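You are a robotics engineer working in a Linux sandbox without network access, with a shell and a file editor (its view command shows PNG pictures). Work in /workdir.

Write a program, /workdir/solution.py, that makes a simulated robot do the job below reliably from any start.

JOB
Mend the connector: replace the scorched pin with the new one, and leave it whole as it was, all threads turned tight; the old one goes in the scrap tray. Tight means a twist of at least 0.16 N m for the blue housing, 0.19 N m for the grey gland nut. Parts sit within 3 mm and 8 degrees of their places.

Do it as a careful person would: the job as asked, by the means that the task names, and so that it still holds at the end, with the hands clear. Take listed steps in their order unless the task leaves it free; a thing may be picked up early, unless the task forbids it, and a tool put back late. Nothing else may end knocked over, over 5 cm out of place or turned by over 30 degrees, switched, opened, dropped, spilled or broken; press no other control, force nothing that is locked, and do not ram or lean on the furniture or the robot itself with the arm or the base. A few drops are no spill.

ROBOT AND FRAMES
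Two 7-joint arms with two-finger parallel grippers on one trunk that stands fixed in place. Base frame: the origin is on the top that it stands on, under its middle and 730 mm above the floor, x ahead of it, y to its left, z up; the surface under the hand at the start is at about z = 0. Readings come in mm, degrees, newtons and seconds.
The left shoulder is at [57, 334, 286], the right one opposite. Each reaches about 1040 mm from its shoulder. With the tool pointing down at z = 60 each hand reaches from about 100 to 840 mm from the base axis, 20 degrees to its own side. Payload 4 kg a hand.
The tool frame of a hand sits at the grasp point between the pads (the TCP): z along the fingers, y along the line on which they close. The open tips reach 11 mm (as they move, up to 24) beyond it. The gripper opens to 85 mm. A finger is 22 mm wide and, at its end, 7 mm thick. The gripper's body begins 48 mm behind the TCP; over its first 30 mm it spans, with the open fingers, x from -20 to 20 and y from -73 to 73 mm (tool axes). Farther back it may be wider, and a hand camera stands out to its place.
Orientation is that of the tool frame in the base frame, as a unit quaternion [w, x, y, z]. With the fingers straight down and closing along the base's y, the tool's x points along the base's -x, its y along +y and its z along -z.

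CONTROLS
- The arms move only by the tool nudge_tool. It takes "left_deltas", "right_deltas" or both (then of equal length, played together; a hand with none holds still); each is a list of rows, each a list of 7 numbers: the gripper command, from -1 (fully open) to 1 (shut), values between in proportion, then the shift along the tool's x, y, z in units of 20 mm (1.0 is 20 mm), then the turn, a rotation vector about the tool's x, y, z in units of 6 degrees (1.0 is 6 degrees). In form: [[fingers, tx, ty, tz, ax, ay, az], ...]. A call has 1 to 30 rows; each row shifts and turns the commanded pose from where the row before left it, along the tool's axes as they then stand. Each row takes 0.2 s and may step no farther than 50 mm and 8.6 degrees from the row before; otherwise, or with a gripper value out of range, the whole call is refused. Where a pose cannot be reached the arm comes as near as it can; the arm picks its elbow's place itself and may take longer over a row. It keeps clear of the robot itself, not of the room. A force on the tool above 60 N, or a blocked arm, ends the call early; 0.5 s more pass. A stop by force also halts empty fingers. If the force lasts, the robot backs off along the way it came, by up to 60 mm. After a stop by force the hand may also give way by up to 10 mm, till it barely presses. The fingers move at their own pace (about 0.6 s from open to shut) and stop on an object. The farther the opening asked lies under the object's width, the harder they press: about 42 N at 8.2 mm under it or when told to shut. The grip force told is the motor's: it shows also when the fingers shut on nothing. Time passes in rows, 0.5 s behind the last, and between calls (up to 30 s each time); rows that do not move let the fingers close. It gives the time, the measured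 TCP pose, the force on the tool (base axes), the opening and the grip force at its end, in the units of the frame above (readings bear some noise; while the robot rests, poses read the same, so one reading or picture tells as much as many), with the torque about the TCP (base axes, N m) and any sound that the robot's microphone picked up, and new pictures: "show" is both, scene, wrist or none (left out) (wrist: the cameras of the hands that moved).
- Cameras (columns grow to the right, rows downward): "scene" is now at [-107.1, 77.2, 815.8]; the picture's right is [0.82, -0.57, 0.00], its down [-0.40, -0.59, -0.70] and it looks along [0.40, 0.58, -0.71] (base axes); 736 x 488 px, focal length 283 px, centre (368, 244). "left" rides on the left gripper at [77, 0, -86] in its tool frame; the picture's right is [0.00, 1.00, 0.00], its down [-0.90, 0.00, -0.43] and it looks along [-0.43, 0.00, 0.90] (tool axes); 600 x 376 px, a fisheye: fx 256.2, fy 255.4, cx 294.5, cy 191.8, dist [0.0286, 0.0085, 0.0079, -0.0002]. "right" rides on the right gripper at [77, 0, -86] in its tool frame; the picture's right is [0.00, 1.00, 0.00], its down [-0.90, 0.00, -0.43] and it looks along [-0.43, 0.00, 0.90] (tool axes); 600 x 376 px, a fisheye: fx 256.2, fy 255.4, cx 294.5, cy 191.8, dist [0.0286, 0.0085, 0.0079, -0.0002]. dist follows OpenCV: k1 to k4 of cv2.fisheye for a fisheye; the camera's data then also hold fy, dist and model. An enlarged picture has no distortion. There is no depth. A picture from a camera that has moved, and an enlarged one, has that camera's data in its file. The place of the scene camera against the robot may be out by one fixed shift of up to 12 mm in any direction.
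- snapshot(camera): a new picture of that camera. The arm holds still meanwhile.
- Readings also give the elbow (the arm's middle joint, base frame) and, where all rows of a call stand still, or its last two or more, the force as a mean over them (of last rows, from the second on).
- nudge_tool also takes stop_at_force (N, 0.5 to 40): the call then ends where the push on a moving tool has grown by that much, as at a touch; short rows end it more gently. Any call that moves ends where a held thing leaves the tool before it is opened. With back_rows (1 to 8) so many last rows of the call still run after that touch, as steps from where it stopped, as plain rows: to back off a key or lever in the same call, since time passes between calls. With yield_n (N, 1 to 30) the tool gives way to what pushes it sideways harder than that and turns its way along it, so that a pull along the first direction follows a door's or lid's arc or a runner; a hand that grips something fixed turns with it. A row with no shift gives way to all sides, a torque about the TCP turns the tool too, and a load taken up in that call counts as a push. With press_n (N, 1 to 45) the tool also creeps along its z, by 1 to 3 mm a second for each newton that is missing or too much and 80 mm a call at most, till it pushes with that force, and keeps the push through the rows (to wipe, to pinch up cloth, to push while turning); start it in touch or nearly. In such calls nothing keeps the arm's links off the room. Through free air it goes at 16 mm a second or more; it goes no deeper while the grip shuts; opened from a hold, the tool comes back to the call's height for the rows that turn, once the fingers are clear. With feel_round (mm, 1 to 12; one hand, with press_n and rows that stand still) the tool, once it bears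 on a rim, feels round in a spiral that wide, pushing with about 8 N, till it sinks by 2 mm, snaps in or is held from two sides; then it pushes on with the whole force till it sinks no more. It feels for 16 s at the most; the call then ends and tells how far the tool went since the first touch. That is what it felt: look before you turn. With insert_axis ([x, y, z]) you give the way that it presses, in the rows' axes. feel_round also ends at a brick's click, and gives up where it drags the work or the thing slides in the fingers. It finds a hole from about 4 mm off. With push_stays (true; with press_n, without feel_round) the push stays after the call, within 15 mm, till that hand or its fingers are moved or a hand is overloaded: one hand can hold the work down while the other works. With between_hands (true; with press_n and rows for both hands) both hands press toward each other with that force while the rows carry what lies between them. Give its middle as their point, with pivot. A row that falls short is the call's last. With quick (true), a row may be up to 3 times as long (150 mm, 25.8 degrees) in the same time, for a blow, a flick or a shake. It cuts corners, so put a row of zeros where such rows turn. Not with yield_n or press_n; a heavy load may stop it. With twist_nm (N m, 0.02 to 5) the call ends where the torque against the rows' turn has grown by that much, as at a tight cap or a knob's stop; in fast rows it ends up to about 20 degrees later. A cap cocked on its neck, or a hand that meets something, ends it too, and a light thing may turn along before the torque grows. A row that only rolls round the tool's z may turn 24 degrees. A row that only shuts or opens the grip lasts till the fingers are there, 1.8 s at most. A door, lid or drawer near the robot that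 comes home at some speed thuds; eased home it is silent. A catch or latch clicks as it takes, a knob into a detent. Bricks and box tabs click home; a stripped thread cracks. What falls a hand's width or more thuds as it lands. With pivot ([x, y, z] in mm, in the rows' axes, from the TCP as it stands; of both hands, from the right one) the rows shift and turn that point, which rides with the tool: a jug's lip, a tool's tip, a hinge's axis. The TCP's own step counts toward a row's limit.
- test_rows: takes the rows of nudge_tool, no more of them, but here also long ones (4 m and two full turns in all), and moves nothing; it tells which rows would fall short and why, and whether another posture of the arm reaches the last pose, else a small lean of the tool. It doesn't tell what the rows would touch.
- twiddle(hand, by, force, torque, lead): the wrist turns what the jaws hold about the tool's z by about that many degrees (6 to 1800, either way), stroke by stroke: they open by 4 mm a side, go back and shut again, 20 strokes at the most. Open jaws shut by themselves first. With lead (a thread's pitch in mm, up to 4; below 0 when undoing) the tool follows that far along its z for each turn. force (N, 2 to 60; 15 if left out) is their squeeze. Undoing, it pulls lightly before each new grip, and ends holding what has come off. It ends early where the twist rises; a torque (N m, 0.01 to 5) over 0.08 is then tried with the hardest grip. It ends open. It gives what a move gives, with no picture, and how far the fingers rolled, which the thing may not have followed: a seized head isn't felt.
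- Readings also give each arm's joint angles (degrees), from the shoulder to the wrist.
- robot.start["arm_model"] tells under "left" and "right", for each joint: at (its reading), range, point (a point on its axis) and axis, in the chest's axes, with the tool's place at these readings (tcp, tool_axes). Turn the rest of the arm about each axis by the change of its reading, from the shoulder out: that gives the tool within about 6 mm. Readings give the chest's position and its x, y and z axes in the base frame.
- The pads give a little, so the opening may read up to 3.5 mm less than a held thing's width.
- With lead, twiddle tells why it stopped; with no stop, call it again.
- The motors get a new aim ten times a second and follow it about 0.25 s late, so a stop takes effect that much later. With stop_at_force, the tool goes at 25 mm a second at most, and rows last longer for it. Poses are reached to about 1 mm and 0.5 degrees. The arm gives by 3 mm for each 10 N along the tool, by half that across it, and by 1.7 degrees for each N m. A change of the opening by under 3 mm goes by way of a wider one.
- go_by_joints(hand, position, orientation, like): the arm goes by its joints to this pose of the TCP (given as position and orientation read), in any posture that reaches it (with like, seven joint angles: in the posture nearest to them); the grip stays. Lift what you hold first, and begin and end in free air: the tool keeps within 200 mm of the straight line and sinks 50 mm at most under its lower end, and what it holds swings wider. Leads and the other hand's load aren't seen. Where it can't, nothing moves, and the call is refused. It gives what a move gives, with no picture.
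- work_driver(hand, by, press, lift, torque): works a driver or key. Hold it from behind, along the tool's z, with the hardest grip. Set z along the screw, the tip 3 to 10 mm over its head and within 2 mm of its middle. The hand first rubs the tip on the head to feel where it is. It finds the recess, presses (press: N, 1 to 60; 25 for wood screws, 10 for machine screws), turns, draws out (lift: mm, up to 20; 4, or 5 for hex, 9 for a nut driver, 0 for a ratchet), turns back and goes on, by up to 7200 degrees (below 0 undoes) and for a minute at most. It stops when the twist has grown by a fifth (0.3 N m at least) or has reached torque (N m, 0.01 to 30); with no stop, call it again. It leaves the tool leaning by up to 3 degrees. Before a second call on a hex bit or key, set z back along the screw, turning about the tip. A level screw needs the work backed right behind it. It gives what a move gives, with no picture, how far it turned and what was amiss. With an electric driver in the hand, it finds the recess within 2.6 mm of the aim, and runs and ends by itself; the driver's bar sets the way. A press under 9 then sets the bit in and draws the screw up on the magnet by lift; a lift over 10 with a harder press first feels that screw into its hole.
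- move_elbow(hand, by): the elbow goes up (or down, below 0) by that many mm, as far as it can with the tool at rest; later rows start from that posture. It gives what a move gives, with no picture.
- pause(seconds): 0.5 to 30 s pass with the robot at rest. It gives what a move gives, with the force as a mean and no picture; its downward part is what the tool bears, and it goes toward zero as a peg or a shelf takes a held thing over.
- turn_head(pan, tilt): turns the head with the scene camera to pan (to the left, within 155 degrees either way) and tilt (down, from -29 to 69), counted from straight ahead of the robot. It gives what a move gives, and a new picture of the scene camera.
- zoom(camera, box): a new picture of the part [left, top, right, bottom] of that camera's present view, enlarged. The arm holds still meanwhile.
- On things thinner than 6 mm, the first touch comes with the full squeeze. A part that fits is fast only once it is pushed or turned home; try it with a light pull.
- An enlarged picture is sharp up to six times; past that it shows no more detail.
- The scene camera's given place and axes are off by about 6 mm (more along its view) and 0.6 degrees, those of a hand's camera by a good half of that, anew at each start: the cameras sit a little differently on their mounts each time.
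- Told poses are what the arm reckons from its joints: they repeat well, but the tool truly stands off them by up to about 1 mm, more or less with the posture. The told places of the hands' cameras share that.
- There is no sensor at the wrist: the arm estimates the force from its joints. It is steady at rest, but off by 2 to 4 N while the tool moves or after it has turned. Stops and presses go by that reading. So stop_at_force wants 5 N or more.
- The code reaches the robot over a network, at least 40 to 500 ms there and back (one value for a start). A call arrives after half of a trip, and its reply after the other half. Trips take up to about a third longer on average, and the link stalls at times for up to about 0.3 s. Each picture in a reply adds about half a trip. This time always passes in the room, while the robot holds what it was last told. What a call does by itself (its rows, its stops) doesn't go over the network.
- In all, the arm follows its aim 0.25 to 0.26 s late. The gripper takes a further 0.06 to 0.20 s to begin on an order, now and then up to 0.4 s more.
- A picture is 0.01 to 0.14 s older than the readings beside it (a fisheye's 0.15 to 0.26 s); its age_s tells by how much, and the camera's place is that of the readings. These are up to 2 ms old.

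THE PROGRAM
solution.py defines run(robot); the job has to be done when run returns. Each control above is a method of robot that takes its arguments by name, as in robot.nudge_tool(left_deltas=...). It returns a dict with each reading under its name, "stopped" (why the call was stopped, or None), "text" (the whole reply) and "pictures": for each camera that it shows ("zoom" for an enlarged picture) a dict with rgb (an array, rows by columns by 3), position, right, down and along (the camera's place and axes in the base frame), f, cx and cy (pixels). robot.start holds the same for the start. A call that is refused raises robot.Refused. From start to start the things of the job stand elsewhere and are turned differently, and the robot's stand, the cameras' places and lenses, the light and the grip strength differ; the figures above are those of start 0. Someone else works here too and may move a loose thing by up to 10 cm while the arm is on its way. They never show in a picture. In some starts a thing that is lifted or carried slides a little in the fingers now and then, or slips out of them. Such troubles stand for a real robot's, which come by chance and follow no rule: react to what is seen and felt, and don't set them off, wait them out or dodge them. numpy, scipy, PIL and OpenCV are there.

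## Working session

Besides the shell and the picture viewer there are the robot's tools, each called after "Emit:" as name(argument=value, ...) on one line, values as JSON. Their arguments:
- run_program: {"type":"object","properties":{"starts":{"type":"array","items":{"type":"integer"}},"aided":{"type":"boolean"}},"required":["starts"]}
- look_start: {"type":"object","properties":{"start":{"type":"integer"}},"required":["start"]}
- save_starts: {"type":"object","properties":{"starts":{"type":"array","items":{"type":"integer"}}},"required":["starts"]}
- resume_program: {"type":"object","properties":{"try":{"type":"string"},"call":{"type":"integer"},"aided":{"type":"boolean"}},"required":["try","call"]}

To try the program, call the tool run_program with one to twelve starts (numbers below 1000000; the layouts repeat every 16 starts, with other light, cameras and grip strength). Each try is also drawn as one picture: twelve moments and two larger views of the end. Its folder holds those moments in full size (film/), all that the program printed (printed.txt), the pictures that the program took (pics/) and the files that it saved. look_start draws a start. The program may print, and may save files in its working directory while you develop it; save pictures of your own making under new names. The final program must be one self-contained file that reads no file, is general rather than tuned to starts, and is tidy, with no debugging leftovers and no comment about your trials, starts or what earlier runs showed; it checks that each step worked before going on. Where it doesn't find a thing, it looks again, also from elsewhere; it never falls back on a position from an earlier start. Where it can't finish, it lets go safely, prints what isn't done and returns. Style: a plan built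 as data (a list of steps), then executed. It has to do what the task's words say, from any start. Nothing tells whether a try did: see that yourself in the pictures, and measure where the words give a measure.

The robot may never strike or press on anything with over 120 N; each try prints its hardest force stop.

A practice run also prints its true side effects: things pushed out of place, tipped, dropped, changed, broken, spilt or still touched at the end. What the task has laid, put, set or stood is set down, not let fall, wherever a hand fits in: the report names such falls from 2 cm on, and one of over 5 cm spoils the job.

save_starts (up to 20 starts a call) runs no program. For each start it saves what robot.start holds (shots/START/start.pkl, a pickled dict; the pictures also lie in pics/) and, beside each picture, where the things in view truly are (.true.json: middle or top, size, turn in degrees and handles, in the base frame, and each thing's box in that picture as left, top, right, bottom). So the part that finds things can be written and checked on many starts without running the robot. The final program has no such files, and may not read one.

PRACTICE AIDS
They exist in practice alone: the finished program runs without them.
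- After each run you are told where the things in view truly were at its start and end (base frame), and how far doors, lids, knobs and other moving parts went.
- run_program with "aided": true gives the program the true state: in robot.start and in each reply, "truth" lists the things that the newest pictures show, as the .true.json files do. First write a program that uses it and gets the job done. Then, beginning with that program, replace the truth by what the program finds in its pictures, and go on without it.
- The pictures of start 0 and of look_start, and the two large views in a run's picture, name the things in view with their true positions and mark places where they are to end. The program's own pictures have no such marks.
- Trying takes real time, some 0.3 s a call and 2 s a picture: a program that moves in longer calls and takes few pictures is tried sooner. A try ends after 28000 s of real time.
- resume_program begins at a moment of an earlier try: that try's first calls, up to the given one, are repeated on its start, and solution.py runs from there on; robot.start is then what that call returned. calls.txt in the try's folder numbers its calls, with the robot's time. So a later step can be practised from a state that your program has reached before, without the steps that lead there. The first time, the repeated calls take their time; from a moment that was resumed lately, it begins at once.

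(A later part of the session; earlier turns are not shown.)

```bash
cd /workdir && cat src/e_job.py
```

```text
# ---------------------------------------------------------------- the job

BOARD_LEVEL = 10.       # the board's top, as a first guess
LEAD, THREAD = 3., 6.   # the housing's thread: its pitch and its length
STROKE = 260.           # of the wrist when unscrewing
CLEARANCE = 15.         # between what travels and what it passes over
ATTEMPTS = 5


@dataclass
class Part:
    name: str
    shape: Shape
    grip: float         # the TCP's height over the foot when it is held
    width: float        # at the grip
    opening: float      # of the fingers round it
    seat: np.ndarray    # its foot in the connector, from the board under the connector's middle
    depth: float        # how far it rises from its seat before it is free
    pose: Pose = None   # where it was seen last
    held: Pose = None   # in the tool frame, while it is held
    seated: bool = True
    lost: bool = False

    @property
    def grid(self):
        return float(np.clip(self.shape.radius / 10, 1.2, 2.5))

    @property
    def middle(self):
        return self.pose.outer(UP * self.shape.height / 2)


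GOOD_PINS = ANY_PIN.moved(PIN_PLACES[1] + UP * 22) + ANY_PIN.moved(PIN_PLACES[2] + UP * 22)
BASE = SHROUD + GOOD_PINS + EMPTY_HOLE


class Job:
    def __init__(self, robot):
        self.robot, self.hand = robot, None
        self.housing = Part('housing', HOUSING, 52, 54.5, 72, UP * 56, 56 + THREAD)
        self.liner = Part('liner', LINER, 29, 41.7, 62, UP * 73, 22)
        self.keeper = Part('keeper', KEEPER, 43, 10, 24, UP * 68, 16)
        self.old_pin = Part('scorched pin', OLD_PIN, 72, 8.8, 22, PIN_PLACES[0] + UP * 22, 42)
        self.new_pin = Part('new pin', NEW_PIN, 72, 8.8, 22, PIN_PLACES[0] + UP * 22, 42, seated=False)
        self.parts = {part.name: part for part in (self.housing, self.liner, self.keeper, self.old_pin, self.new_pin)}
        self.base = self.tray = self.block = self.floor = None
        self.views = []

    # ------------------------------------------------------------ what stands where

    @property
    def board(self):
        return self.base.at[2]

    @property
    def load(self):
        return next((part for part in self.parts.values() if part.held), None)

    def seat(self, part):
        return self.base @ Pose(part.seat)

    def set_base(self, base):
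        """Moves the connector, as it is known, with all that sits in it."""
        for part in self.parts.values():
            if part.seated:
                part.pose = base @ (self.base.inverse() @ part.pose if part.pose else Pose(part.seat))
        self.base = base

    def solids(self, *but):
        """The shapes and poses of all known things, but for those parts."""
        fixed = [(PLATE + BASE, self.base), (TRAY, self.tray), (BLOCK, self.block)]
        loose = [(part.shape, self.hand.tool @ part.held if part.held else part.pose)
                 for part in self.parts.values() if not part.lost and not any(part is other for other in but)]
        return [(shape, pose) for shape, pose in fixed + loose if pose]

    def skin(self, *but):
        return np.vstack([pose.outer(shape.skin()) for shape, pose in self.solids(*but)])

    def room_for_hand(self, skin, at, yaw, pitch, width):
        """The margin, up to 12 mm, that the hand has there from those points."""
        points = Pose(at, tool_axes(yaw, pitch)).inner(skin)
        return next((margin for margin in (12, 8, 4, 1) if not hand_contains(points, width, margin).any()), 0)

    def best_yaw(self, part, pose):
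        """The hand's yaw for gripping the part in that pose: clear of the neighbours, with a free view."""
        easy = self.hand.easy_yaw
        if apart(pose.at, self.base.at) < 20 and part is not self.housing:
            yaw = nearest_angle(self.base.yaw + 180, easy, 360 if part.seat[0] else 120)
            return yaw if abs(yaw - easy) < 140 else nearest_angle(yaw, easy, 180)
        skin, at = self.skin(part), pose.at + UP * part.grip

        def merit(yaw):
            eye = (Pose(at + UP * 30, tool_axes(yaw)) @ self.hand.bracket).at
            sight = pose.at + np.linspace(.15, .8, 12)[:, None] * (eye - pose.at)
            hidden = np.linalg.norm(skin[:, None] - sight, axis=-1).min() < part.shape.radius
            return self.room_for_hand(skin, at, yaw, 0, part.opening) - 3 * hidden - abs(yaw - easy) / 90

        return max(easy + np.arange(-120, 121, 15), key=merit)

    def free_spot(self, part):
        """A bare place on the board to stand the part on: roomy for the housing, else near by."""
        points, room = self.floor
        gaps = np.min([np.linalg.norm((points - pose.at)[:, :2], axis=1) - shape.radius
                       for shape, pose in self.solids(part)[1:]], axis=0)
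        fits = ((np.linalg.norm((points - self.block.at)[:, :2], axis=1) > 130) & (room > part.shape.radius + 8)
                & (np.linalg.norm((points - self.base.at)[:, :2], axis=1) > 100))
        if not fits.any():
            raise Trouble('there is no room on the board')
        cramped = np.maximum((95 if part is self.housing else 40) - room, 0) + np.maximum(part.shape.radius + 40 - gaps, 0)
        cost = np.linalg.norm(points - self.base.at, axis=1) + 5 * cramped + 1e6 * ~fits
        return upright(points[cost.argmin()])

    # ------------------------------------------------------------ moving about

    def hang(self, yaw, pitch):
        """How far the hand and its load reach below the TCP."""
        points = hand_corners(self.hand.asked_width if not self.load else self.load.width)
        if self.load:
            points = np.vstack([points, self.load.held.outer(self.load.shape.skin())])
        return -(points @ tool_axes(yaw, pitch).T)[:, 2].min()

    def safe_level(self, start, end, yaw, pitch):
        """The TCP's height that clears all things along the way."""
        skin = self.skin(self.load)
        way = start[:2] + np.linspace(0, 1, 12)[:, None] * (end - start)[:2]
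        near = np.linalg.norm(skin[:, None, :2] - way, axis=-1).min(1) < 60 + 2 * max(abs(pitch), abs(self.hand.pitch))
        top = skin[near, 2].max(initial=self.board + 35)
        return top + CLEARANCE + max(self.hang(yaw, pitch), self.hang(self.hand.yaw, self.hand.pitch))

    def fly_over(self, at, yaw, pitch=0.):
        """Goes up, across and down to that pose, or to the safe level over it."""
        hand = self.hand
        level = self.safe_level(hand.aim.at, at, yaw, pitch)
        pace = 18. if self.load else 28.
        if hand.aim.at[2] < level - 2:
            hand.move(at_height(hand.aim.at, level), pace=pace)
        hand.move(at_height(at, max(at[2], level)), yaw, pitch, pace)

    def lower(self, at, pace=5.):
        """Goes straight to a point close by, where nothing should be met."""
        if np.linalg.norm(at - self.hand.aim.at) > 1 and not self.hand.feel(at - self.hand.aim.at, pace, 10.):
            stopped = self.hand.stopped
            self.check_grip()
            self.hand.move(self.hand.aim.at + UP * 10)
            raise Trouble(f'something is in the way ({stopped})')

    def overview(self, point, yaw, height=250.):
        """Puts the camera over the point, with the point in the middle of its picture."""
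        camera = Pose(np.zeros(3), tool_axes(yaw, 12)) @ self.hand.bracket
        self.fly_over(point - camera.axis * height / -camera.axis[2] - camera.at, yaw, 12)

    # ------------------------------------------------------------ looking

    def measure(self, view, part, guesses, radius, spread):
        """The part's pose in the picture, within radius of one of the guesses, or None."""
        others = self.solids(part)
        ranked = sorted((entry for guess in guesses for entry in scan(view, part.shape, guess, radius, part.grid, others)),
                        key=lambda entry: -entry[0])
        fits = [fit(view, part.shape, pose, spread, 3., others) for score, pose in ranked[:3] if score > .25]
        best = max(fits, key=lambda found: found.quality, default=None)
        return best.pose if best and best.quality > .62 else None

    def remeasure(self, part, rise=.4):
        """Looks at the part where it is thought to be; tells whether it is there."""
        view = self.hand.look(part.middle, part.shape.radius + 28)
        if part.seated and part is not self.housing and not self.refit_base(view):
            return False
        spin = 3. * (part is self.keeper)
        pose = self.measure(view, part, [part.pose], 6, [3, 3, rise, 0, 0, spin])
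        if pose is None:
            return False
        if part.seated and part is self.housing:
            self.set_base(self.base.shifted(at_height(pose.at - self.base.at, 0)))
        part.pose = pose
        return True

    def refit_base(self, view):
        """Measures the open connector anew; tells whether it is still about where it was."""
        others = self.solids()[1:]
        found = fit(view, BASE, self.base, [1.5, 1.5, .1, 0, 0, 1.5], 2.5, others)
        if found.quality > .6:
            self.set_base(Pose(at_height(found.pose.at, self.board), found.pose.axes))
        return found.quality > .6

    def find_base(self):
        """Looks for the open connector round where it stood."""
        for yaw in self.hand.easy_yaw + np.array([0, 90, -90]):
            self.overview(self.base.at + UP * 56, yaw)
            shape = sum((part.shape.moved(part.seat) for part in self.parts.values() if part.seated), BASE)
            ranked = scan(self.hand.look(self.base.at + UP * 56, 140), shape, self.base, 120, 2.)
            if not ranked:
                continue
            view = self.hand.look(ranked[0][1].at + UP * 64, 45)
            fits = [fit(view, shape, upright(ranked[0][1].at, self.base.yaw + turned), [4, 4, .1, 0, 0, 5], 4.)
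                    for turned in range(-48, 49, 8)]
            best = max(fits, key=lambda found: found.quality)
            if best.quality > .6:
                self.set_base(Pose(at_height(best.pose.at, self.board), best.pose.axes))
                return
        raise Trouble('the connector is not to be seen')

    def rests(self, part):
        """The poses that a loose part may have come to, round where it was seen last."""
        spins = range(0, 120, 15) if part is self.keeper else [0]
        return [upright(at_height(part.pose.at, self.board), spin) for spin in spins]

    def search(self, part):
        """Looks for a part that is not where it was, from one side after another."""
        part.lost = True
        spins = range(0, 120, 15) if part is self.keeper else [0]
        for yaw in self.hand.easy_yaw + np.array([0, 110, -110]):
            self.overview(at_height(part.pose.at, self.board), yaw)
            pose = None
            if apart(part.pose.at, self.base.at) < 40 or part is self.new_pin:
                home = self.seat(part) if apart(part.pose.at, self.base.at) < 40 else self.block.shifted(2 * UP)
                guesses = [upright(home.at + UP * rise, self.base.yaw + spin)
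                           for rise in np.arange(0, part.depth + 1, 6) for spin in spins]
                pose = self.measure(self.hand.look(home.at + UP * 30, 60), part, guesses, 4, [2, 2, 4, 0, 0, 8 * (len(spins) > 1)])
            if pose is None:
                view = self.hand.look(at_height(part.pose.at, self.board), 150)
                pose = self.measure(view, part, self.rests(part), 135, [4, 4, 6, 0, 0, 8 * (len(spins) > 1)])
            if pose:
                part.pose, part.lost = pose, False
                part.seated = apart(pose.at, self.seat(part).at) < 8 and pose.at[2] > self.seat(part).at[2] - 8
                return
        raise Trouble(f'the {part.name} is not to be seen')

    def check_grip(self):
        part = self.load
        if part and self.hand.width < part.width - 4:
            part.pose, part.held, part.lost = self.hand.tool @ part.held, None, True
            self.robot.pause(seconds=1.5)
            raise Trouble(f'the {part.name} slipped out of the fingers')

    def check_hold(self, radius=0.):
        """Measures how the held part sits in the fingers; gives the picture."""
        self.check_grip()
        hand, part = self.hand, self.load
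        view = hand.look((hand.tool @ part.held).outer(UP * part.shape.height * .4), max(radius, part.shape.radius + 26))
        others, spread = self.solids(part), [3, .7, 4, .5, 4, 3. * (part is self.keeper)]
        for slides, leans in (([0], [0]), ([-3, 0, 3, 6, 9, 12], [-10, -5, 0, 5, 10])):
            guesses = [view.tool @ Pose(UP * slide, turn([0, lean, 0])) @ part.held for slide in slides for lean in leans]
            best = max((fit(view, part.shape, guess, spread, 3., others, view.tool.axes) for guess in guesses),
                       key=lambda found: found.quality)
            if best.quality > .75:
                break
        if best.quality > .55:
            part.held = view.tool.inverse() @ best.pose
        else:
            hand.fingers(0)
            self.check_grip()
        part.pose = view.tool @ part.held
        return view

    # ------------------------------------------------------------ handling

    def hover(self, part, yaw=None):
        """Brings the open hand over the part and measures the part from there."""
        hand = self.hand
        for _ in range(4):
            if part.lost:
                self.search(part)
            before, over = part.pose, part.shape.height + 12 + finger_reach(part.opening)
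            self.fly_over(before.at + UP * over, self.best_yaw(part, before) if yaw is None else yaw)
            if abs(hand.asked_width - part.opening) > 1:
                hand.fingers(part.opening)
            if self.remeasure(part):
                if apart(part.pose.at, before.at) < 5:
                    return
            elif part.seated and apart(before.at, self.seat(part).at) < 8:
                self.find_base()
                part.lost = apart(part.pose.at, before.at) < 4
            else:
                part.lost = True
        raise Trouble(f'the {part.name} cannot be measured')

    def grasp(self, part, yaw=None):
        hand = self.hand
        self.hover(part, yaw)
        at = part.pose.at + UP * part.grip
        hand.move(at_height(at, hand.aim.at[2]))
        self.lower(at)
        hand.settle(np.zeros(3), at, .6)
        hand.fingers(0)
        if abs(hand.width - part.width) > 3.5:
            hand.fingers(part.opening)
            hand.move(hand.aim.at + UP * 25)
            raise Trouble(f'the fingers did not close on the {part.name}')
        part.held = hand.tool.inverse() @ part.pose
        part.held.at[1] = 0.

    def unscrew(self):
        """Undoes the held housing stroke by stroke, until a light pull finds it free."""
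        hand, housing = self.hand, self.housing
        rise = LEAD * STROKE / 360
        risen = housing.pose.at[2] - self.seat(housing).at[2]
        for _ in range(7):
            if hand.yaw > hand.easy_yaw - STROKE / 2 + 5:
                hand.fingers(housing.opening - 4)
< truncated lines 301-340 >
... return foot - tool_axes(yaw, pitch) @ part.held.at, yaw, pitch

    def put(self, part, spot=None):
        """Sets the held part down on a spot of the board or, with none, into the connector."""
        hand = self.hand
        thread = UP * THREAD * (part is self.housing)
        goal = spot or self.seat(part).shifted(thread)
        depth = 0. if spot else part.depth - thread[2]
        yaw = self.best_yaw(part, goal)
        self.fly_over(*self.stance(part, goal.at + UP * (depth + CLEARANCE), yaw))
        for nudge in ((0, 0, 0), (0, 0, 0), (1, 0, 0), (-1, 0, 0), (0, 1, 0), (0, -1, 0)):
            view = self.check_hold(42)
            if not spot:
                if not self.refit_base(view):
                    self.find_base()
                    raise Trouble('the connector was not where it had been')
                goal = self.seat(part).shifted(thread + nudge)
            at, yaw, pitch = self.stance(part, goal.at + UP * (depth + 4), yaw)
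            hand.move(at_height(at, max(at[2], hand.aim.at[2])), yaw, pitch, 8)
            if hand.feel(at - hand.aim.at, 5., 10.):
                hand.settle(part.held.at, goal.at, 2. if spot else .45)
                hand.feel(-UP * (depth + 4 + 6), 2.5)
            self.check_hold()
            if part.pose.at[2] < goal.at[2] + 1.8:
                break
            hand.move(self.stance(part, at_height(part.pose.at, goal.at[2] + depth + 10), yaw)[0], pace=6)
            if spot:
                self.floor[1][np.linalg.norm(self.floor[0] - spot.at, axis=1) < 50] = 0
                raise Trouble('the place on the board is taken')
        else:
            raise Trouble(f'the {part.name} does not go in')
        part.pose = upright(part.pose.at, part.pose.yaw)
        self.let_go()
        part.seated = not spot
        if not self.remeasure(part, 2.) or part.pose.at[2] > goal.at[2] + 2:
            part.lost = True
            raise Trouble(f'the {part.name} does not sit where it was put')

    def let_go(self):
        hand, part = self.hand, self.load
        hand.fingers(part.opening)
        part.held = None
        hand.move(hand.aim.at - hand.aim.axis * (part.shape.height + 12 + finger_reach(part.opening) - part.grip), pace=12)

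    # ------------------------------------------------------------ the steps

    def find_connector(self):
        """Finds the connector from afar, then goes round it to calibrate the hand's camera on it."""
        foot = BOARD_LEVEL + self.housing.seat[2]
        sightings = [] if self.hand else [View(picture) for picture in self.robot.start['pictures'].values()]
        pans = [0, 50, -50, 100, -100]
        while True:
            found = max((entry for view in sightings for entry in blue_housings(view, foot)),
                        key=lambda entry: entry[0], default=(0, None))
            if found[0] > .33:
                break
            if not pans:
                raise Trouble('the connector is not to be seen')
            sightings = [View(self.robot.turn_head(pan=pans.pop(0), tilt=45)['pictures']['scene'])]
        guess = found[1]
        hand = self.hand = self.hand or Hand(self.robot, 'left' if guess.at[1] > 0 else 'right')
        hand.fingers(85)
        hand.move(at_height(guess.at, max(hand.aim.at[2], foot + 240)), pitch=0)
        hand.easy_yaw = hand.yaw + hand.wrist
        hand.move(guess.at + UP * 200, hand.easy_yaw + 135)
        ranked = scan(hand.snapshot(), HOUSING, guess, 140, 2.5)
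        if not ranked or ranked[0][0] < .35:
            raise Trouble('the connector is not where it seemed to be')
        guess, close, self.views = ranked[0][1], [], []
        for turned, pitch in ((135, 0), (45, 0), (45, 22), (-45, 22), (-45, 0), (-135, 0)):
            yaw = hand.easy_yaw + turned
            hand.move(guess.at + UP * 125 + heading(yaw) * pitch * .8, yaw, pitch)
            close.append(hand.look(guess.at + UP * 55, 55))
            if not pitch:
                self.views.append(hand.snapshot())
        hand.mount, pose, quality = calibrate(close, HOUSING, guess)
        if quality < .7:
            hand.mount = None
            raise Trouble('the views of the connector do not agree')
        for view in self.views:
            view.correct(hand.mount)
        self.set_base(upright(pose.at - self.housing.seat, hand.easy_yaw + 180))

    def survey(self):
        """Finds the tray, the new pin and the bare part of the board."""
        hand, views = self.hand, self.views
        if not views:
            for turned in (-135, -45, 45, 135):
                self.fly_over(self.base.at + UP * 230, hand.easy_yaw + turned)
                views.append(hand.snapshot())
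        self.views = []
        self.floor = bare_board(views, self.base.at)
        trays = [(apart(tray.at, view.camera.at), tray) for view in views for tray in [find_tray(view, self.base.at, 320)] if tray]
        if not trays:
            raise Trouble('the scrap tray is not to be seen')
        self.tray = min(trays, key=lambda entry: entry[0])[1]
        stocked, others = NEW_PIN + BLOCK.moved(-2 * UP), [(HOUSING, self.housing.pose)]
        guesses = [pose for view in views for _, pose in scan(view, stocked, upright(self.base.at + 2 * UP), 240, 1.3, others)[:6]]

        def agreement(pose):
            scores = sorted(entry[0] for view in views for entry in scan(view, stocked, pose, 1.3, 1.3, others))
            return sum(scores[-3:])

        for guess in sorted(guesses, key=agreement, reverse=True):
            if np.linalg.norm(self.floor[0] - guess.at, axis=1).min() > 20:
                continue
            self.block, self.new_pin.pose = guess.shifted(-2 * UP), guess
            self.fly_over(guess.at + UP * 150, hand.easy_yaw)
            if self.remeasure(self.new_pin):
                self.block = self.new_pin.pose.shifted(-2 * UP)
                return
        self.block = self.new_pin.pose = None
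        raise Trouble('the new pin is not to be seen')

    def park(self, name):
        part = self.parts[name]
        if part.lost:
            self.search(part)
        if part.held or part.seated or apart(part.pose.at, self.base.at) < 95:
            self.take(part)
            self.put(part, self.free_spot(part))

    def tell_pins(self):
        """Finds how the pins stand, and which of them is the scorched one."""
        self.fly_over(self.base.at + UP * 135, self.hand.easy_yaw)
        self.hand.fingers(self.liner.opening)
        view = self.hand.look(self.base.at + UP * 75, 42)
        shape = SHROUD + GOOD_PINS + ANY_PIN.moved(self.old_pin.seat) + KEEPER.moved(self.keeper.seat)
        best = max((fit(view, shape, upright(self.base.at, yaw), [2, 2, .1, 0, 0, 6]) for yaw in range(0, 120, 8)),
                   key=lambda found: found.quality)
        if best.quality < .6:
            self.find_base()
            raise Trouble('the pins are not to be seen')
        cap = np.array([2.7 * heading(angle) + UP * 84 for angle in range(0, 360, 30)])
        shine = [np.median(view.colours(best.pose.outer(place + cap)[None])[0, :, :2].sum(-1)) for place in PIN_PLACES]
        if min(shine) > .65 * np.median(shine):
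            self.hand.easy_yaw += 25
            raise Trouble('no pin looks scorched')
        self.set_base(upright(at_height(best.pose.at, self.board), best.pose.yaw + 120 * int(np.argmin(shine))))

    def look_at_tray(self):
        for turned in (0, 90, -90):
            yaw = self.hand.easy_yaw + turned
            self.fly_over(self.tray.at + heading(yaw) * 40 + UP * 170, yaw)
            tray = find_tray(self.hand.snapshot(), self.tray.at, 200)
            if tray:
                self.tray = tray
                return
        raise Trouble('the scrap tray is not to be seen')

    def laying_stance(self, pin):
        """A reachable pose of the hand that holds the pin as flat as may be, just over the tray's floor."""
        hand, skin = self.hand, self.skin(pin)
        lying = float(np.degrees(np.arctan2(pin.held.axis[0], -pin.held.axis[2])))
        for pitch in np.clip(nearest_angle(lying + 90, 20, 180), -30, [62, 52, 42, 25, 0]):
            stances = []
            for yaw in hand.easy_yaw + np.arange(-150, 151, 15):
                axes = tool_axes(yaw, pitch)
                at = self.tray.at + UP * (TRAY_FLOOR + 1 + self.hang(yaw, pitch))
                at -= at_height(axes @ pin.held.outer(UP * 34), 0)
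                if self.room_for_hand(skin[skin[:, 2] > self.board + TRAY.height + 1], at, yaw, pitch, pin.opening) >= 12:
                    stances.append((at, yaw, pitch))
            for at, yaw, _ in sorted(stances, key=lambda stance: abs(stance[1] - hand.yaw)):
                if hand.reaches(at, yaw, pitch) and hand.reaches(at + UP * 90, yaw, pitch):
                    return at, yaw, pitch
        raise Trouble('the scrap tray is out of reach')

    def scrap(self, name):
        """Lays the pin down in the tray, the hand leaning so that it does not fall over."""
        hand, pin = self.hand, self.parts[name]
        if not pin.seated and not pin.held and self.lies_in_tray(pin):
            return
        self.take(pin)
        self.look_at_tray()
        self.check_hold()
        at, yaw, pitch = self.laying_stance(pin)
        self.fly_over(at + UP * 60, yaw, pitch)
        self.check_grip()
        hand.feel(at - UP * 3 - hand.aim.at, 5.)
        self.check_grip()
        if hand.tool.at[2] > at[2] + 8:
            hand.move(hand.aim.at + UP * 30)
            raise Trouble('something is in the way over the tray')
        pin.pose = hand.tool @ pin.held
        hand.fingers(pin.opening)
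        pin.held = None
        hand.move(hand.aim.at - hand.aim.axis * 20 + UP * 10, pace=10)
        if not self.lies_in_tray(pin):
            raise Trouble('the scorched pin is not in the tray')

    def lies_in_tray(self, pin):
        self.look_at_tray()
        view = self.hand.look(self.tray.at, 75)
        guesses = [upright(self.tray.at + UP * (TRAY_FLOOR + 5), yaw) @ Pose(np.array([-31., 0, 0]), turn([0, 90, 0]))
                   for yaw in range(0, 360, 8)]
        ranked = sorted((entry for guess in guesses for entry in scan(view, pin.shape, guess, 40, 2.)), key=lambda entry: -entry[0])
        pin.lost = True
        if ranked and ranked[0][0] > .45:
            pin.pose, pin.lost = ranked[0][1], False
        return not pin.lost and (np.abs(self.tray.inner(pin.middle)[:2]) < TRAY_SIZE / 2 - 5).all()

    def install(self, name):
        part = self.parts[name]
        if part.lost:
            self.search(part)
        thread = THREAD * (part is self.housing)
        if part.held or not part.seated or part.pose.at[2] > self.seat(part).at[2] + thread + 2:
            self.take(part)
            self.put(part)

    def twist_tight(self, height, opening, by, torque, lead):
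        """Turns what is at that height over the housing's foot till the twist is reached."""
        hand, housing = self.hand, self.housing
        for _ in range(3):
            self.hover(housing)
            at = housing.pose.at + UP * height
            hand.fingers(opening)
            hand.move(at_height(at, hand.aim.at[2]))
            self.lower(at)
            hand.settle(np.zeros(3), at, .6)
            hand.twiddle(by=by, force=30, torque=torque, lead=lead)
            tight = 'torque' in (hand.stopped or '')
            hand.fingers(housing.opening)
            hand.move(housing.pose.at + UP * 116, pace=12)
            guesses = [self.seat(housing).shifted(UP * rise) for rise in (0, 3, 6)]
            pose = self.measure(hand.look(housing.middle, 55), housing, guesses, 4, [2, 2, 3, 0, 0, 0])
            housing.pose, housing.lost = pose or housing.pose, pose is None
            if tight and pose:
                return
        raise Trouble('the twist does not rise')

    def tighten_housing(self):
        housing = self.housing
        self.install(housing.name)
        self.twist_tight(housing.grip, housing.opening, 1080, .3, LEAD)
        if housing.pose.at[2] > self.seat(housing).at[2] + 1.5:
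            self.take(housing)
            raise Trouble('the housing jammed before it was home')

    def tighten_nut(self):
        self.twist_tight(self.housing.shape.height + 6, 52, 360, .35, 2)

    def stand_clear(self):
        self.hand.move(at_height(self.hand.aim.at, self.board + 280))

    # ------------------------------------------------------------ after trouble

    def recover(self):
        """Takes note of a lost load, and lifts an empty hand out of the work."""
        if not self.hand or not self.base:
            return
        hand = self.hand
        try:
            self.check_grip()
        except Trouble as trouble:
            print(f'  {trouble}')
        if not self.load:
            hand.resync()
            hand.feel(UP * max(self.safe_level(hand.aim.at, hand.aim.at, hand.yaw, hand.pitch) - hand.aim.at[2], 5), 5., 15.)

    def give_up(self):
        """Sets down what is held, and stands clear."""
        part = self.load
        if part and not part.seated and part.shape.radius > 10:
            try:
                self.put(part, self.free_spot(part))
            except (Trouble, self.robot.Refused):
                self.recover()
        if self.load:
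            self.hand.feel(-UP * (self.hand.aim.at[2] - self.board), 4.)
            self.let_go()
        if self.base:
            self.stand_clear()


PLAN = [
    ('find the connector', Job.find_connector),
    ('find the tray, the new pin and room to work', Job.survey),
    ('unscrew the housing and set it aside', Job.park, 'housing'),
    ('set aside the liner with the cord clamp', Job.park, 'liner'),
    ('tell which pin is scorched', Job.tell_pins),
    ('set aside the pin keeper', Job.park, 'keeper'),
    ('lay the scorched pin in the scrap tray', Job.scrap, 'scorched pin'),
    ('put in the new pin', Job.install, 'new pin'),
    ('put back the pin keeper', Job.install, 'keeper'),
    ('put back the liner with the cord clamp', Job.install, 'liner'),
    ('put back the housing', Job.install, 'housing'),
    ('screw the housing tight', Job.tighten_housing),
    ('screw the gland nut tight', Job.tighten_nut),
    ('stand clear', Job.stand_clear),
]


def carry_out(job, title, action, *arguments):
    """Does one step of the plan, trying again after trouble; tells whether it is done."""
    for attempt in range(ATTEMPTS):
        try:
            if attempt:
                job.recover()
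            action(job, *arguments)
            return True
        except (Trouble, job.robot.Refused) as trouble:
            print(f'{title}: {trouble}')
    return False


def run(robot):
    job = Job(robot)
    for number, step in enumerate(PLAN):
        if not carry_out(job, *step):
            carry_out(job, 'let go', Job.give_up)
            print('Not done: ' + '; '.join(title for title, *_ in PLAN[number:-1]))
            return
    print('The connector is mended and the scorched pin lies in the scrap tray.')
```

```bash
cd /workdir && sed -n 296,345p src/e_job.py
```

```text
        rise = LEAD * STROKE / 360
        risen = housing.pose.at[2] - self.seat(housing).at[2]
        for _ in range(7):
            if hand.yaw > hand.easy_yaw - STROKE / 2 + 5:
                hand.fingers(housing.opening - 4)
                hand.move(yaw=hand.easy_yaw - STROKE / 2)
                hand.settle(np.zeros(3), self.base.at, .6)
                hand.fingers(0)
            hand.move(hand.aim.at + UP * rise, hand.yaw + STROKE)
            risen, start = risen + rise, hand.aim.at
            if risen > THREAD - .5:
                housing.held = hand.tool.inverse() @ self.seat(housing).shifted(UP * min(risen, THREAD + .5))
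                if hand.feel(UP * 8, .7, 7.):
                    return
                self.check_grip()
                hand.move(start - UP * max(risen - THREAD, 0), pace=2)
                risen = min(risen, THREAD)
        raise Trouble('the housing does not come off its thread')

    def take(self, part):
        """Gets the part into the hand and lifts it free."""
        hand = self.hand
        if part.lost:
            self.search(part)
        screwed = part is self.housing and part.seated
        if not part.held:
            self.grasp(part, hand.easy_yaw - STROKE / 2 if screwed else None)
        if screwed:
            self.unscrew()
        free = self.seat(part).at[2] + part.depth if part.seated else self.board + 30 * (part is self.new_pin)
        rise = free + CLEARANCE - (hand.tool @ part.held).at[2]
        if rise > 1 and not hand.feel(UP * rise, 5., 12.):
            self.check_grip()
            raise Trouble(f'the {part.name} is caught')
        part.seated = False
        self.check_hold()

    def stance(self, part, foot, yaw):
        """The hand's place, yaw and pitch that hold the part upright with its foot there."""
        axis = part.held.axis
        pitch = float(np.degrees(np.arctan2(axis[0], -axis[2])))
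        pitch *= abs(pitch) > .8
        if part is self.keeper and apart(foot, self.base.at) < 20:
            yaw += nearest_angle(self.base.yaw - bearing(tool_axes(yaw, pitch) @ part.held.axes[:, 0]), 0, 120)
        return foot - tool_axes(yaw, pitch) @ part.held.at, yaw, pitch

    def put(self, part, spot=None):
        """Sets the held part down on a spot of the board or, with none, into the connector."""
        hand = self.hand
        thread = UP * THREAD * (part is self.housing)
```

```bash
cd /workdir && ls runs/019_start1 && wc runs/019_start1/log.txt && sed -n 1,190p runs/019_start1/log.txt | cut -c1-170
```

```text
calls.txt
film
film.png
log.txt
pics
printed.txt
solution.py
  437  5925 41990 runs/019_start1/log.txt
STEP find the connector
      scan HOUSING x6 s=0.69 at=[398.0, 548.8, 66.0]
#1 fingers<find_connector t=1 p=[373.6, 492.4, 357.8] yaw=0 pit=0.0 f=[1.0, -0.0, -0.0] w=85.2 j7=-149 
#2 move<find_connector t=3 p=[397.9, 548.6, 357.2] yaw=0 pit=0.0 f=[-0.0, -1.0, -1.0] w=85.2 j7=-139 
#3 move<find_connector t=5 p=[397.8, 548.5, 266.0] yaw=-4 pit=0.1 f=[0.0, -0.0, 1.0] w=85.2 j7=-134 
#4 snapshot<find_connector snapshot 
      scan HOUSING x1 s=0.71 at=[398.0, 548.8, 66.0]
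#5 move<find_connector t=7 p=[397.9, 548.7, 191.1] yaw=-4 pit=0.1 f=[1.0, -1.0, -1.0] w=85.2 j7=-130 
#6 look<find_connector zoom 
#7 snapshot<find_connector snapshot 
#8 move<find_connector t=11 p=[398.0, 548.9, 191.0] yaw=-94 pit=0.2 f=[-2.0, -2.0, -2.0] w=85.2 j7=-48 
#9 look<find_connector zoom 
#10 snapshot<find_connector snapshot 
#11 move<find_connector t=13 p=[396.7, 531.3, 191.1] yaw=-95 pit=21.9 f=[-3.0, -1.0, -1.0] w=85.2 j7=-84 
#12 look<find_connector zoom 
#13 move<find_connector t=17 p=[380.8, 550.1, 190.8] yaw=-184 pit=22.2 f=[-2.0, -2.0, -2.0] w=85.2 j7=57 
#14 look<find_connector zoom 
#15 move<find_connector t=19 p=[398.3, 548.5, 191.0] yaw=-184 pit=0.1 f=[-2.0, -3.0, -1.0] w=85.2 j7=25 
#16 look<find_connector zoom 
#17 snapshot<find_connector snapshot 
#18 move<find_connector t=22 p=[398.2, 549.0, 191.2] yaw=86 pit=-0.3 f=[-1.0, -2.0, -0.0] w=85.2 j7=103 
#19 look<find_connector zoom 
#20 snapshot<find_connector snapshot 
      fit HOUSING x6 q=0.99 at=[399.9, 549.2, 65.4] yaw=0.0 lean=0.4 hand=[-29.1, 1.4, 123.3]
   CAL [0.19, 1.48, 0.04] [-0.05, -0.09, -0.03] [399.3, 547.88, 65.64] 0.97
STEP find the tray, the new pin and room to work
      scan mix x81 s=0.82 at=[353.6, 424.8, 11.6]
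#21 move<fly_over<survey t=33 p=[353.6, 425.1, 178.6] yaw=-140 pit=0.1 f=[-3.0, -0.0, -1.0] w=85.2 j7=-29 
#22 look<remeasure<survey zoom 
      scan NEW_PIN x1 s=0.91 at=[352.4, 423.6, 11.6]
      fit NEW_PIN x1 q=0.95 at=[352.9, 423.5, 11.7] yaw=0.0 lean=0.0 hand=[-0.6, 0.3, 166.9]
STEP unscrew the housing and set it aside
#23 move<fly_over<hover<grasp<take t=38 p=[399.4, 547.9, 180.1] yaw=-269 pit=0.1 f=[-1.0, -3.0, -2.0] w=85.2 j7=97 
#24 fingers<hover<grasp<take<park t=39 p=[399.4, 547.9, 180.0] yaw=-269 pit=0.1 f=[-1.0, -3.0, -1.0] w=72.3 j7=97 
#25 look<remeasure<hover<grasp<take<park zoom 
      scan HOUSING x1 s=0.76 at=[400.8, 546.9, 65.6]
      fit HOUSING x1 q=0.93 at=[399.4, 547.7, 65.6] yaw=40.6 lean=0.0 hand=[0.4, -1.5, 114.1]
#26 move<grasp<take<park t=40 p=[399.3, 547.9, 180.0] yaw=-269 pit=0.1 f=[-1.0, -3.0, -0.0] w=72.3 j7=97 
#27 feel<lower<grasp<take<park t=43 p=[399.2, 546.9, 116.1] yaw=-269 pit=0.1 f=[-2.0, 1.0, 1.0] w=72.3 j7=92 
#28 settle<grasp<take<park t=44 p=[399.5, 547.6, 116.5] yaw=-269 pit=0.1 f=[-1.0, 1.0, -0.0] w=72.3 j7=92 
#29 fingers<grasp<take<park t=46 p=[400.0, 547.6, 116.8] yaw=-269 pit=0.1 f=[-1.0, 1.0, -0.0] w=53.1 j7=92 
      T blue housing [400.0, 548.0, 107.0] 83.0 0 [68.0, 146.0]
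#30 move<unscrew<take<park t=52 p=[399.7, 548.2, 118.7] yaw=-52 pit=0.2 f=[-1.0, 3.0, -3.0] w=53.1 j7=-85 
      T blue housing [400.0, 548.0, 107.0] 125.0 0 [68.0, 146.0]
#31 move<unscrew<take<park t=54 p=[399.7, 548.0, 119.0] yaw=-9 pit=0.1 f=[1.0, 2.0, -2.0] w=53.1 j7=-120 
#32 fingers<unscrew<take<park t=56 p=[399.8, 548.1, 120.1] yaw=-9 pit=0.1 f=[1.0, 3.0, -1.0] w=68.4 j7=-120 
#33 move<unscrew<take<park t=62 p=[399.5, 548.4, 120.3] yaw=-227 pit=0.0 f=[-3.0, 1.0, -1.0] w=68.4 j7=59 
#34 move<unscrew<take<park t=64 p=[399.7, 548.1, 120.0] yaw=-269 pit=-0.1 f=[-1.0, 2.0, -0.0] w=68.4 j7=92 
#35 fingers<unscrew<take<park t=66 p=[399.9, 548.1, 120.3] yaw=-269 pit=-0.1 f=[-1.0, 2.0, -1.0] w=54.9 j7=92 
      T blue housing [400.0, 548.0, 109.0] -17.0 0 [70.0, 148.0]
#36 move<unscrew<take<park t=72 p=[399.8, 548.1, 122.2] yaw=-52 pit=0.0 f=[1.0, 2.0, -4.0] w=54.9 j7=-86 
      T blue housing [400.0, 548.0, 110.0] 25.0 0 [71.0, 149.0]
#37 move<unscrew<take<park t=75 p=[399.9, 548.2, 122.6] yaw=-9 pit=-0.0 f=[2.0, 2.0, -2.0] w=54.9 j7=-120 
#38 fingers<unscrew<take<park t=76 p=[400.1, 547.9, 123.7] yaw=-9 pit=-0.0 f=[0.0, 3.0, -0.0] w=67.5 j7=-120 
#39 move<unscrew<take<park t=82 p=[399.1, 548.1, 123.4] yaw=-227 pit=-0.2 f=[-2.0, 1.0, -1.0] w=67.5 j7=59 
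#40 move<unscrew<take<park t=84 p=[399.4, 547.9, 123.3] yaw=-270 pit=-0.2 f=[-3.0, 1.0, -2.0] w=67.5 j7=93 
#41 fingers<unscrew<take<park t=86 p=[399.9, 547.8, 123.4] yaw=-270 pit=-0.2 f=[-2.0, 2.0, -2.0] w=54.9 j7=93 
      T blue housing [400.0, 548.0, 112.0] -117.0 0 [73.0, 151.0]
#42 move<unscrew<take<park t=92 p=[399.9, 548.2, 126.2] yaw=-51 pit=-0.1 f=[-1.0, 2.0, -2.0] w=54.9 j7=-85 
      T blue housing [399.0, 548.0, 112.0] -75.0 0 [73.0, 152.0]
#43 move<unscrew<take<park t=95 p=[399.5, 548.1, 126.3] yaw=-9 pit=-0.2 f=[0.0, 2.0, -1.0] w=54.9 j7=-120 
      T blue housing [400.0, 548.0, 121.0] -75.0 0 [82.0, 160.0]
#44 feel<unscrew<take<park t=98 p=[399.5, 548.2, 135.0] yaw=-9 pit=-0.2 f=[-1.0, 0.0, -0.0] w=54.9 j7=-120 
      T blue housing [399.0, 548.0, 184.0] -75.0 0 [144.0, 223.0]
#45 feel<take<park t=101 p=[399.3, 548.2, 197.5] yaw=-9 pit=-0.2 f=[1.0, -1.0, -0.0] w=54.9 j7=-125 
#46 look<check_hold<take<park zoom 
      T blue housing [399.0, 548.0, 186.0] -75.0 0 [146.0, 225.0]
      fit HOUSING x1 q=0.94 at=[399.0, 547.9, 144.1] yaw=40.6 lean=0.3 hand=[0.7, -0.5, 53.6]
#47 move<fly_over<put<park t=102 p=[399.3, 548.1, 199.7] yaw=-9 pit=-0.2 f=[2.0, -1.0, -1.0] w=54.9 j7=-125 
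      T blue housing [497.0, 643.0, 186.0] 156.0 0 [147.0, 225.0]
#48 move<fly_over<put<park t=107 p=[497.7, 643.4, 200.2] yaw=-139 pit=-0.1 f=[-1.0, -4.0, -1.0] w=54.9 j7=-6 
#49 look<check_hold<put<park zoom 
      fit HOUSING x1 q=0.95 at=[497.0, 643.1, 146.8] yaw=-88.9 lean=0.0 hand=[0.6, -0.5, 53.4]
#50 move<put<park t=108 p=[497.7, 643.4, 199.9] yaw=-139 pit=0.0 f=[-1.0, -3.0, -1.0] w=54.9 j7=-6 
      T blue housing [498.0, 643.0, 56.0] 155.0 0 [17.0, 95.0]
#51 feel<put<park t=113 p=[498.1, 642.8, 69.9] yaw=-139 pit=-0.1 f=[-1.0, 0.0, 1.0] w=54.9 j7=-6 
      T blue housing [498.0, 643.0, 49.0] 155.0 0 [10.0, 88.0]
#52 feel<put<park t=115 p=[498.4, 643.1, 63.1] yaw=-139 pit=-0.2 f=[-2.0, -1.0, 4.0] w=54.9 j7=-6 
#53 look<check_hold<put<park zoom 
      fit HOUSING x1 q=0.93 at=[498.0, 643.1, 9.2] yaw=-89.4 lean=0.0 hand=[0.6, -0.5, 53.4]
#54 fingers<let_go<put<park t=116 p=[498.3, 643.1, 63.0] yaw=-139 pit=-0.2 f=[-1.0, -0.0, -1.0] w=72.9 j7=-6 
#55 move<let_go<put<park t=119 p=[497.5, 642.8, 123.2] yaw=-139 pit=0.1 f=[1.0, -0.0, -3.0] w=72.9 j7=-5 
#56 look<remeasure<put<park zoom 
      scan HOUSING x1 s=0.77 at=[497.0, 642.1, 9.2]
      fit HOUSING x1 q=0.85 at=[497.8, 643.1, 9.0] yaw=-89.4 lean=0.0 hand=[1.0, -1.1, 114.1]
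STEP set aside the liner with the cord clamp
#57 move<fly_over<hover<grasp<take t=121 p=[498.1, 643.3, 155.9] yaw=-139 pit=0.1 f=[0.0, 1.0, -3.0] w=72.9 j7=-5 
#58 move<fly_over<hover<grasp<take t=123 p=[398.7, 547.6, 156.0] yaw=-139 pit=0.1 f=[2.0, -0.0, -2.0] w=72.9 j7=-8 
#59 fingers<hover<grasp<take<park t=124 p=[398.6, 547.6, 155.1] yaw=-139 pit=0.1 f=[0.0, 0.0, -3.0] w=61.5 j7=-8 
#60 look<remeasure<hover<grasp<take<park zoom 
      fit BASE x1 q=0.94 at=[399.2, 547.7, 9.6] yaw=40.6 lean=0.0 hand=[1.2, -0.8, 145.3]
      scan LINER x1 s=0.97 at=[399.4, 547.9, 82.6]
      fit LINER x1 q=0.96 at=[398.9, 547.9, 82.4] yaw=40.6 lean=0.0 hand=[1.3, -0.6, 72.6]
#61 move<grasp<take<park t=125 p=[398.6, 547.6, 155.1] yaw=-139 pit=0.1 f=[0.0, 0.0, -3.0] w=61.5 j7=-8 
#62 feel<lower<grasp<take<park t=128 p=[398.2, 547.6, 108.4] yaw=-139 pit=0.1 f=[1.0, 1.0, 1.0] w=61.5 j7=-8 
#63 settle<grasp<take<park t=129 p=[399.1, 548.2, 108.6] yaw=-139 pit=0.1 f=[-0.0, 0.0, 1.0] w=61.5 j7=-8 
#64 fingers<grasp<take<park t=130 p=[399.0, 548.2, 108.5] yaw=-139 pit=0.1 f=[-0.0, 1.0, 1.0] w=41.7 j7=-8 
      T white liner [399.0, 548.0, 136.0] -135.0 0 [121.0, 151.0]
      T black cord clamp [399.0, 548.0, 157.0] -135.0 0 [147.0, 166.0]
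#65 feel<take<park t=132 p=[398.9, 548.0, 145.9] yaw=-139 pit=0.1 f=[-2.0, -1.0, -2.0] w=41.7 j7=-8 
#66 look<check_hold<take<park zoom 
      T white liner [411.0, 660.0, 132.0] -135.0 0 [117.0, 147.0]
      T black cord clamp [411.0, 660.0, 153.0] -135.0 0 [143.0, 162.0]
      fit LINER x1 q=0.89 at=[398.7, 548.4, 120.3] yaw=40.6 lean=0.0 hand=[1.0, -0.9, 25.6]
#67 move<fly_over<put<park t=135 p=[410.4, 659.9, 142.0] yaw=-139 pit=0.1 f=[-0.0, -2.0, -2.0] w=41.7 j7=2 
#68 look<check_hold<put<park zoom 
      fit LINER x1 q=0.91 at=[409.8, 660.1, 116.2] yaw=40.6 lean=0.0 hand=[0.9, -1.0, 25.6]
#69 move<put<park t=136 p=[410.4, 659.8, 142.3] yaw=-139 pit=0.1 f=[0.0, -3.0, -2.0] w=41.7 j7=2 
      T white liner [411.0, 660.0, 26.0] -135.0 0 [11.0, 41.0]
      T black cord clamp [411.0, 660.0, 47.0] -135.0 0 [37.0, 57.0]
#70 feel<put<park t=141 p=[410.8, 660.2, 36.3] yaw=-139 pit=0.1 f=[0.0, 2.0, 1.0] w=41.7 j7=3 
#71 feel<put<park t=142 p=[411.3, 660.4, 35.1] yaw=-139 pit=0.1 f=[-1.0, 0.0, 1.0] w=41.7 j7=3 stopped in row 4 (left hand): the force on the tool changed by as much as w
#72 look<check_hold<put<park zoom 
      fit LINER x1 q=0.93 at=[410.6, 660.9, 9.3] yaw=40.6 lean=0.0 hand=[0.9, -0.9, 25.6]
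#73 fingers<let_go<put<park t=144 p=[411.3, 660.4, 35.0] yaw=-139 pit=0.1 f=[-1.0, -0.0, 0.0] w=62.4 j7=3 
#74 move<let_go<put<park t=145 p=[410.7, 660.0, 82.1] yaw=-139 pit=0.1 f=[-0.0, -0.0, -1.0] w=62.4 j7=3 
#75 look<remeasure<put<park zoom 
      scan LINER x1 s=0.96 at=[410.8, 661.2, 9.3]
      fit LINER x1 q=1.00 at=[410.7, 660.3, 9.0] yaw=40.6 lean=0.0 hand=[1.1, -1.1, 72.8]
STEP tell which pin is scorched
#76 move<fly_over<tell_pins t=148 p=[410.9, 660.7, 138.6] yaw=-139 pit=0.1 f=[-0.0, -0.0, -1.0] w=62.4 j7=3 
#77 move<fly_over<tell_pins t=150 p=[398.6, 547.6, 144.6] yaw=-139 pit=0.1 f=[-1.0, 1.0, -1.0] w=62.4 j7=-8 
#78 fingers<tell_pins t=150 p=[398.5, 547.9, 144.4] yaw=-139 pit=0.1 f=[-0.0, 1.0, -1.0] w=62.4 j7=-8 
#79 look<tell_pins zoom 
      fit mix x15 q=0.95 at=[399.0, 547.6, 9.7] yaw=75.1 lean=0.0 hand=[1.3, -0.7, 134.6]
STEP set aside the pin keeper
#80 move<fly_over<hover<grasp<take t=155 p=[398.7, 547.3, 140.7] yaw=-105 pit=0.1 f=[0.0, 0.0, 1.0] w=62.4 j7=-37 
#81 fingers<hover<grasp<take<park t=156 p=[398.7, 547.3, 140.7] yaw=-105 pit=0.1 f=[-1.0, 1.0, 0.0] w=24.3 j7=-37 
#82 look<remeasure<hover<grasp<take<park zoom 
      fit BASE x1 q=0.95 at=[399.1, 547.7, 9.7] yaw=74.8 lean=0.0 hand=[1.5, -0.9, 130.8]
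      scan KEEPER x1 s=0.95 at=[399.2, 547.8, 77.6]
      fit KEEPER x1 q=0.94 at=[399.0, 547.8, 77.9] yaw=75.2 lean=0.0 hand=[1.6, -0.4, 62.6]
#83 move<grasp<take<park t=157 p=[398.7, 547.3, 140.7] yaw=-105 pit=0.1 f=[-0.0, 0.0, 0.0] w=24.3 j7=-37 
#84 feel<lower<grasp<take<park t=159 p=[398.8, 547.9, 120.8] yaw=-105 pit=-0.0 f=[0.0, 0.0, 2.0] w=24.3 j7=-36 
#85 fingers<grasp<take<park t=160 p=[399.0, 547.9, 121.1] yaw=-105 pit=0.1 f=[1.0, -0.0, 1.0] w=9.9 j7=-36 
      T red pin keeper [398.0, 548.0, 122.0] -135.0 1 [109.0, 136.0]
#86 feel<take<park t=162 p=[398.5, 547.5, 151.7] yaw=-105 pit=0.1 f=[-1.0, -2.0, -2.0] w=9.9 j7=-37 
#87 look<check_hold<take<park zoom 
      T red pin keeper [513.0, 556.0, 123.0] -155.0 1 [109.0, 137.0]
      fit KEEPER x1 q=0.96 at=[397.9, 547.8, 109.1] yaw=75.0 lean=0.0 hand=[1.1, -1.0, 42.7]
#88 move<fly_over<put<park t=165 p=[513.2, 555.5, 152.4] yaw=-124 pit=0.0 f=[-2.0, -0.0, -1.0] w=9.9 j7=-28 
#89 look<check_hold<put<park zoom 
      fit KEEPER x1 q=0.96 at=[512.6, 555.8, 109.7] yaw=55.2 lean=0.0 hand=[1.2, -1.0, 42.5]
#90 move<put<park t=166 p=[513.1, 555.6, 152.6] yaw=-124 pit=0.1 f=[-2.0, -0.0, -1.0] w=9.9 j7=-28 
      T red pin keeper [513.0, 556.0, 27.0] -155.0 1 [13.0, 41.0]
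#91 feel<put<park t=170 p=[513.4, 555.8, 55.7] yaw=-124 pit=0.1 f=[0.0, -1.0, 1.0] w=9.9 j7=-27 
      T red pin keeper [514.0, 556.0, 24.0] -155.0 0 [10.0, 37.0]
#92 feel<put<park t=172 p=[514.0, 556.3, 52.8] yaw=-124 pit=0.3 f=[2.0, -1.0, -0.0] w=9.9 j7=-27 stopped in row 4 (left hand): the force on the tool changed by as much as
#93 look<check_hold<put<park zoom 
      fit KEEPER x1 q=0.94 at=[513.7, 556.6, 10.0] yaw=55.0 lean=0.0 hand=[1.1, -0.9, 42.5]
#94 fingers<let_go<put<park t=173 p=[513.7, 555.2, 52.8] yaw=-124 pit=0.3 f=[1.0, -1.0, -1.0] w=23.7 j7=-27 
#95 move<let_go<put<park t=174 p=[514.0, 555.5, 72.1] yaw=-124 pit=0.3 f=[2.0, -1.0, -3.0] w=23.7 j7=-27 
#96 look<remeasure<put<park zoom 
      scan KEEPER x1 s=0.95 at=[513.8, 554.7, 10.0]
      fit KEEPER x1 q=0.96 at=[513.6, 556.0, 10.1] yaw=55.0 lean=0.0 hand=[1.3, -1.1, 62.0]
STEP lay the scorched pin in the scrap tray
#97 move<fly_over<hover<grasp<take t=176 p=[513.1, 555.8, 132.1] yaw=-124 pit=0.3 f=[0.0, 0.0, -1.0] w=23.7 j7=-27 
#98 move<fly_over<hover<grasp<take t=178 p=[401.7, 560.5, 132.1] yaw=-105 pit=0.3 f=[1.0, 0.0, 0.0] w=23.7 j7=-36 
#99 fingers<hover<grasp<take<scrap t=180 p=[402.7, 560.2, 132.1] yaw=-105 pit=0.3 f=[2.0, 0.0, 1.0] w=21.9 j7=-36 
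#100 look<remeasure<hover<grasp<take<scrap zoom 
      fit BASE x1 q=0.89 at=[399.2, 547.7, 9.6] yaw=73.9 lean=0.0 hand=[-12.6, -0.3, 122.3]
      scan OLD_PIN x1 s=0.95 at=[401.6, 560.1, 31.6]
      fit OLD_PIN x1 q=0.98 at=[402.0, 560.3, 31.7] yaw=73.9 lean=0.0 hand=[0.4, -0.8, 100.4]
#101 move<grasp<take<scrap t=181 p=[401.4, 560.8, 132.1] yaw=-105 pit=0.3 f=[2.0, -0.0, -0.0] w=21.9 j7=-36 
#102 feel<lower<grasp<take<scrap t=182 p=[401.8, 559.9, 102.9] yaw=-105 pit=0.3 f=[-4.0, 0.0, -0.0] w=21.9 j7=-35 
#103 fingers<grasp<take<scrap t=184 p=[402.1, 559.8, 103.1] yaw=-105 pit=0.3 f=[0.0, -1.0, -2.0] w=8.7 j7=-35 
      T scorched pin [402.0, 561.0, 120.0] -135.0 1 [88.0, 151.0]
#104 feel<take<scrap t=187 p=[401.8, 560.8, 159.5] yaw=-105 pit=0.3 f=[1.0, 1.0, -0.0] w=8.7 j7=-36 
#105 look<check_hold<take<scrap zoom 
      T scorched pin [402.0, 561.0, 138.0] -135.0 1 [106.0, 169.0]
      fit OLD_PIN x1 q=0.83 at=[401.7, 560.7, 87.8] yaw=74.0 lean=0.0 hand=[0.8, -0.1, 71.7]
#106 move<fly_over<look_at_tray<scrap t=188 p=[401.5, 560.4, 177.6] yaw=-105 pit=0.3 f=[1.0, 0.0, 0.0] w=8.7 j7=-36 
      T scorched pin [224.0, 443.0, 138.0] -169.0 0 [107.0, 169.0]
#107 move<fly_over<look_at_tray<scrap t=192 p=[223.9, 442.8, 178.0] yaw=-139 pit=0.1 f=[1.0, -0.0, 1.0] w=8.7 j7=-7 
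#108 snapshot<look_at_tray<scrap snapshot 
#109 look<check_hold<scrap zoom 
      fit OLD_PIN x1 q=0.95 at=[223.6, 442.6, 107.0] yaw=40.0 lean=0.7 hand=[1.1, -0.1, 71.1]
#110 reaches<laying_stance<scrap test_rows left hand would fall short: row 2, 3, 4, 5, 6, 7, 8 (row 2: joint 4 at its end (1 is at the shoulder); short by 22.0 mm and 10.
#111 reaches<laying_stance<scrap test_rows left hand would fall short: row 2, 3, 4, 5, 6, 7, 8 (row 2: joint 4 at its end (1 is at the shoulder); short by 22.0 mm and 11.
#112 reaches<laying_stance<scrap test_rows left hand would fall short: row 2, 3, 4, 5, 6, 7, 8 (row 2: joint 4 at its end (1 is at the shoulder); short by 22.0 mm and 11.
#113 reaches<laying_stance<scrap test_rows left hand would fall short: row 2, 3, 4, 5, 6, 7, 8 (row 2: joint 4 at its end (1 is at the shoulder); short by 22.0 mm and 12.
#114 reaches<laying_stance<scrap test_rows left hand would fall short: row 2, 3, 4, 5, 6, 7, 8 (row 2: joint 4 at its end (1 is at the shoulder); short by 21.0 mm and 12.
#115 reaches<laying_stance<scrap test_rows left hand would fall short: row 2, 3, 4, 5, 6, 7, 8, 9 (row 2: joint 4 at its end (1 is at the shoulder); short by 15.0 mm and 
#116 reaches<laying_stance<scrap test_rows left hand would fall short: row 2, 3, 4, 5, 6, 7, 8, 9 (row 2: joint 4 at its end (1 is at the shoulder); short by 15.0 mm and 
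#117 reaches<laying_stance<scrap test_rows left hand would fall short: row 2, 3, 4, 5, 6, 7, 8, 9 (row 2: joint 4 at its end (1 is at the shoulder); short by 16.0 mm and 
#118 reaches<laying_stance<scrap test_rows left hand would fall short: row 2, 3, 4, 5, 6, 7, 8, 9 (row 2: joint 4 at its end (1 is at the shoulder); short by 15.0 mm and 
#119 reaches<laying_stance<scrap test_rows left hand would fall short: row 2, 3, 4, 5, 6, 7, 8, 9, 10 (row 2: joint 4 at its end (1 is at the shoulder); short by 11.0 mm 
#120 reaches<laying_stance<scrap test_rows left hand would fall short: row 2, 3, 4, 5, 6, 7, 8, 9, 10, 11 (row 2: joint 4 at its end (1 is at the shoulder); short by 8.0 
#121 reaches<laying_stance<scrap test_rows left hand would fall short: row 2, 3, 4, 5, 6, 7, 8, 9, 10, 11, 12 (row 2: joint 4 at its end (1 is at the shoulder); short by 
#122 reaches<laying_stance<scrap test_rows left hand would fall short: row 3, 4, 5, 6, 7, 8, 9 (row 3: joint 4 at its end (1 is at the shoulder); short by 15.0 mm and 15.
```

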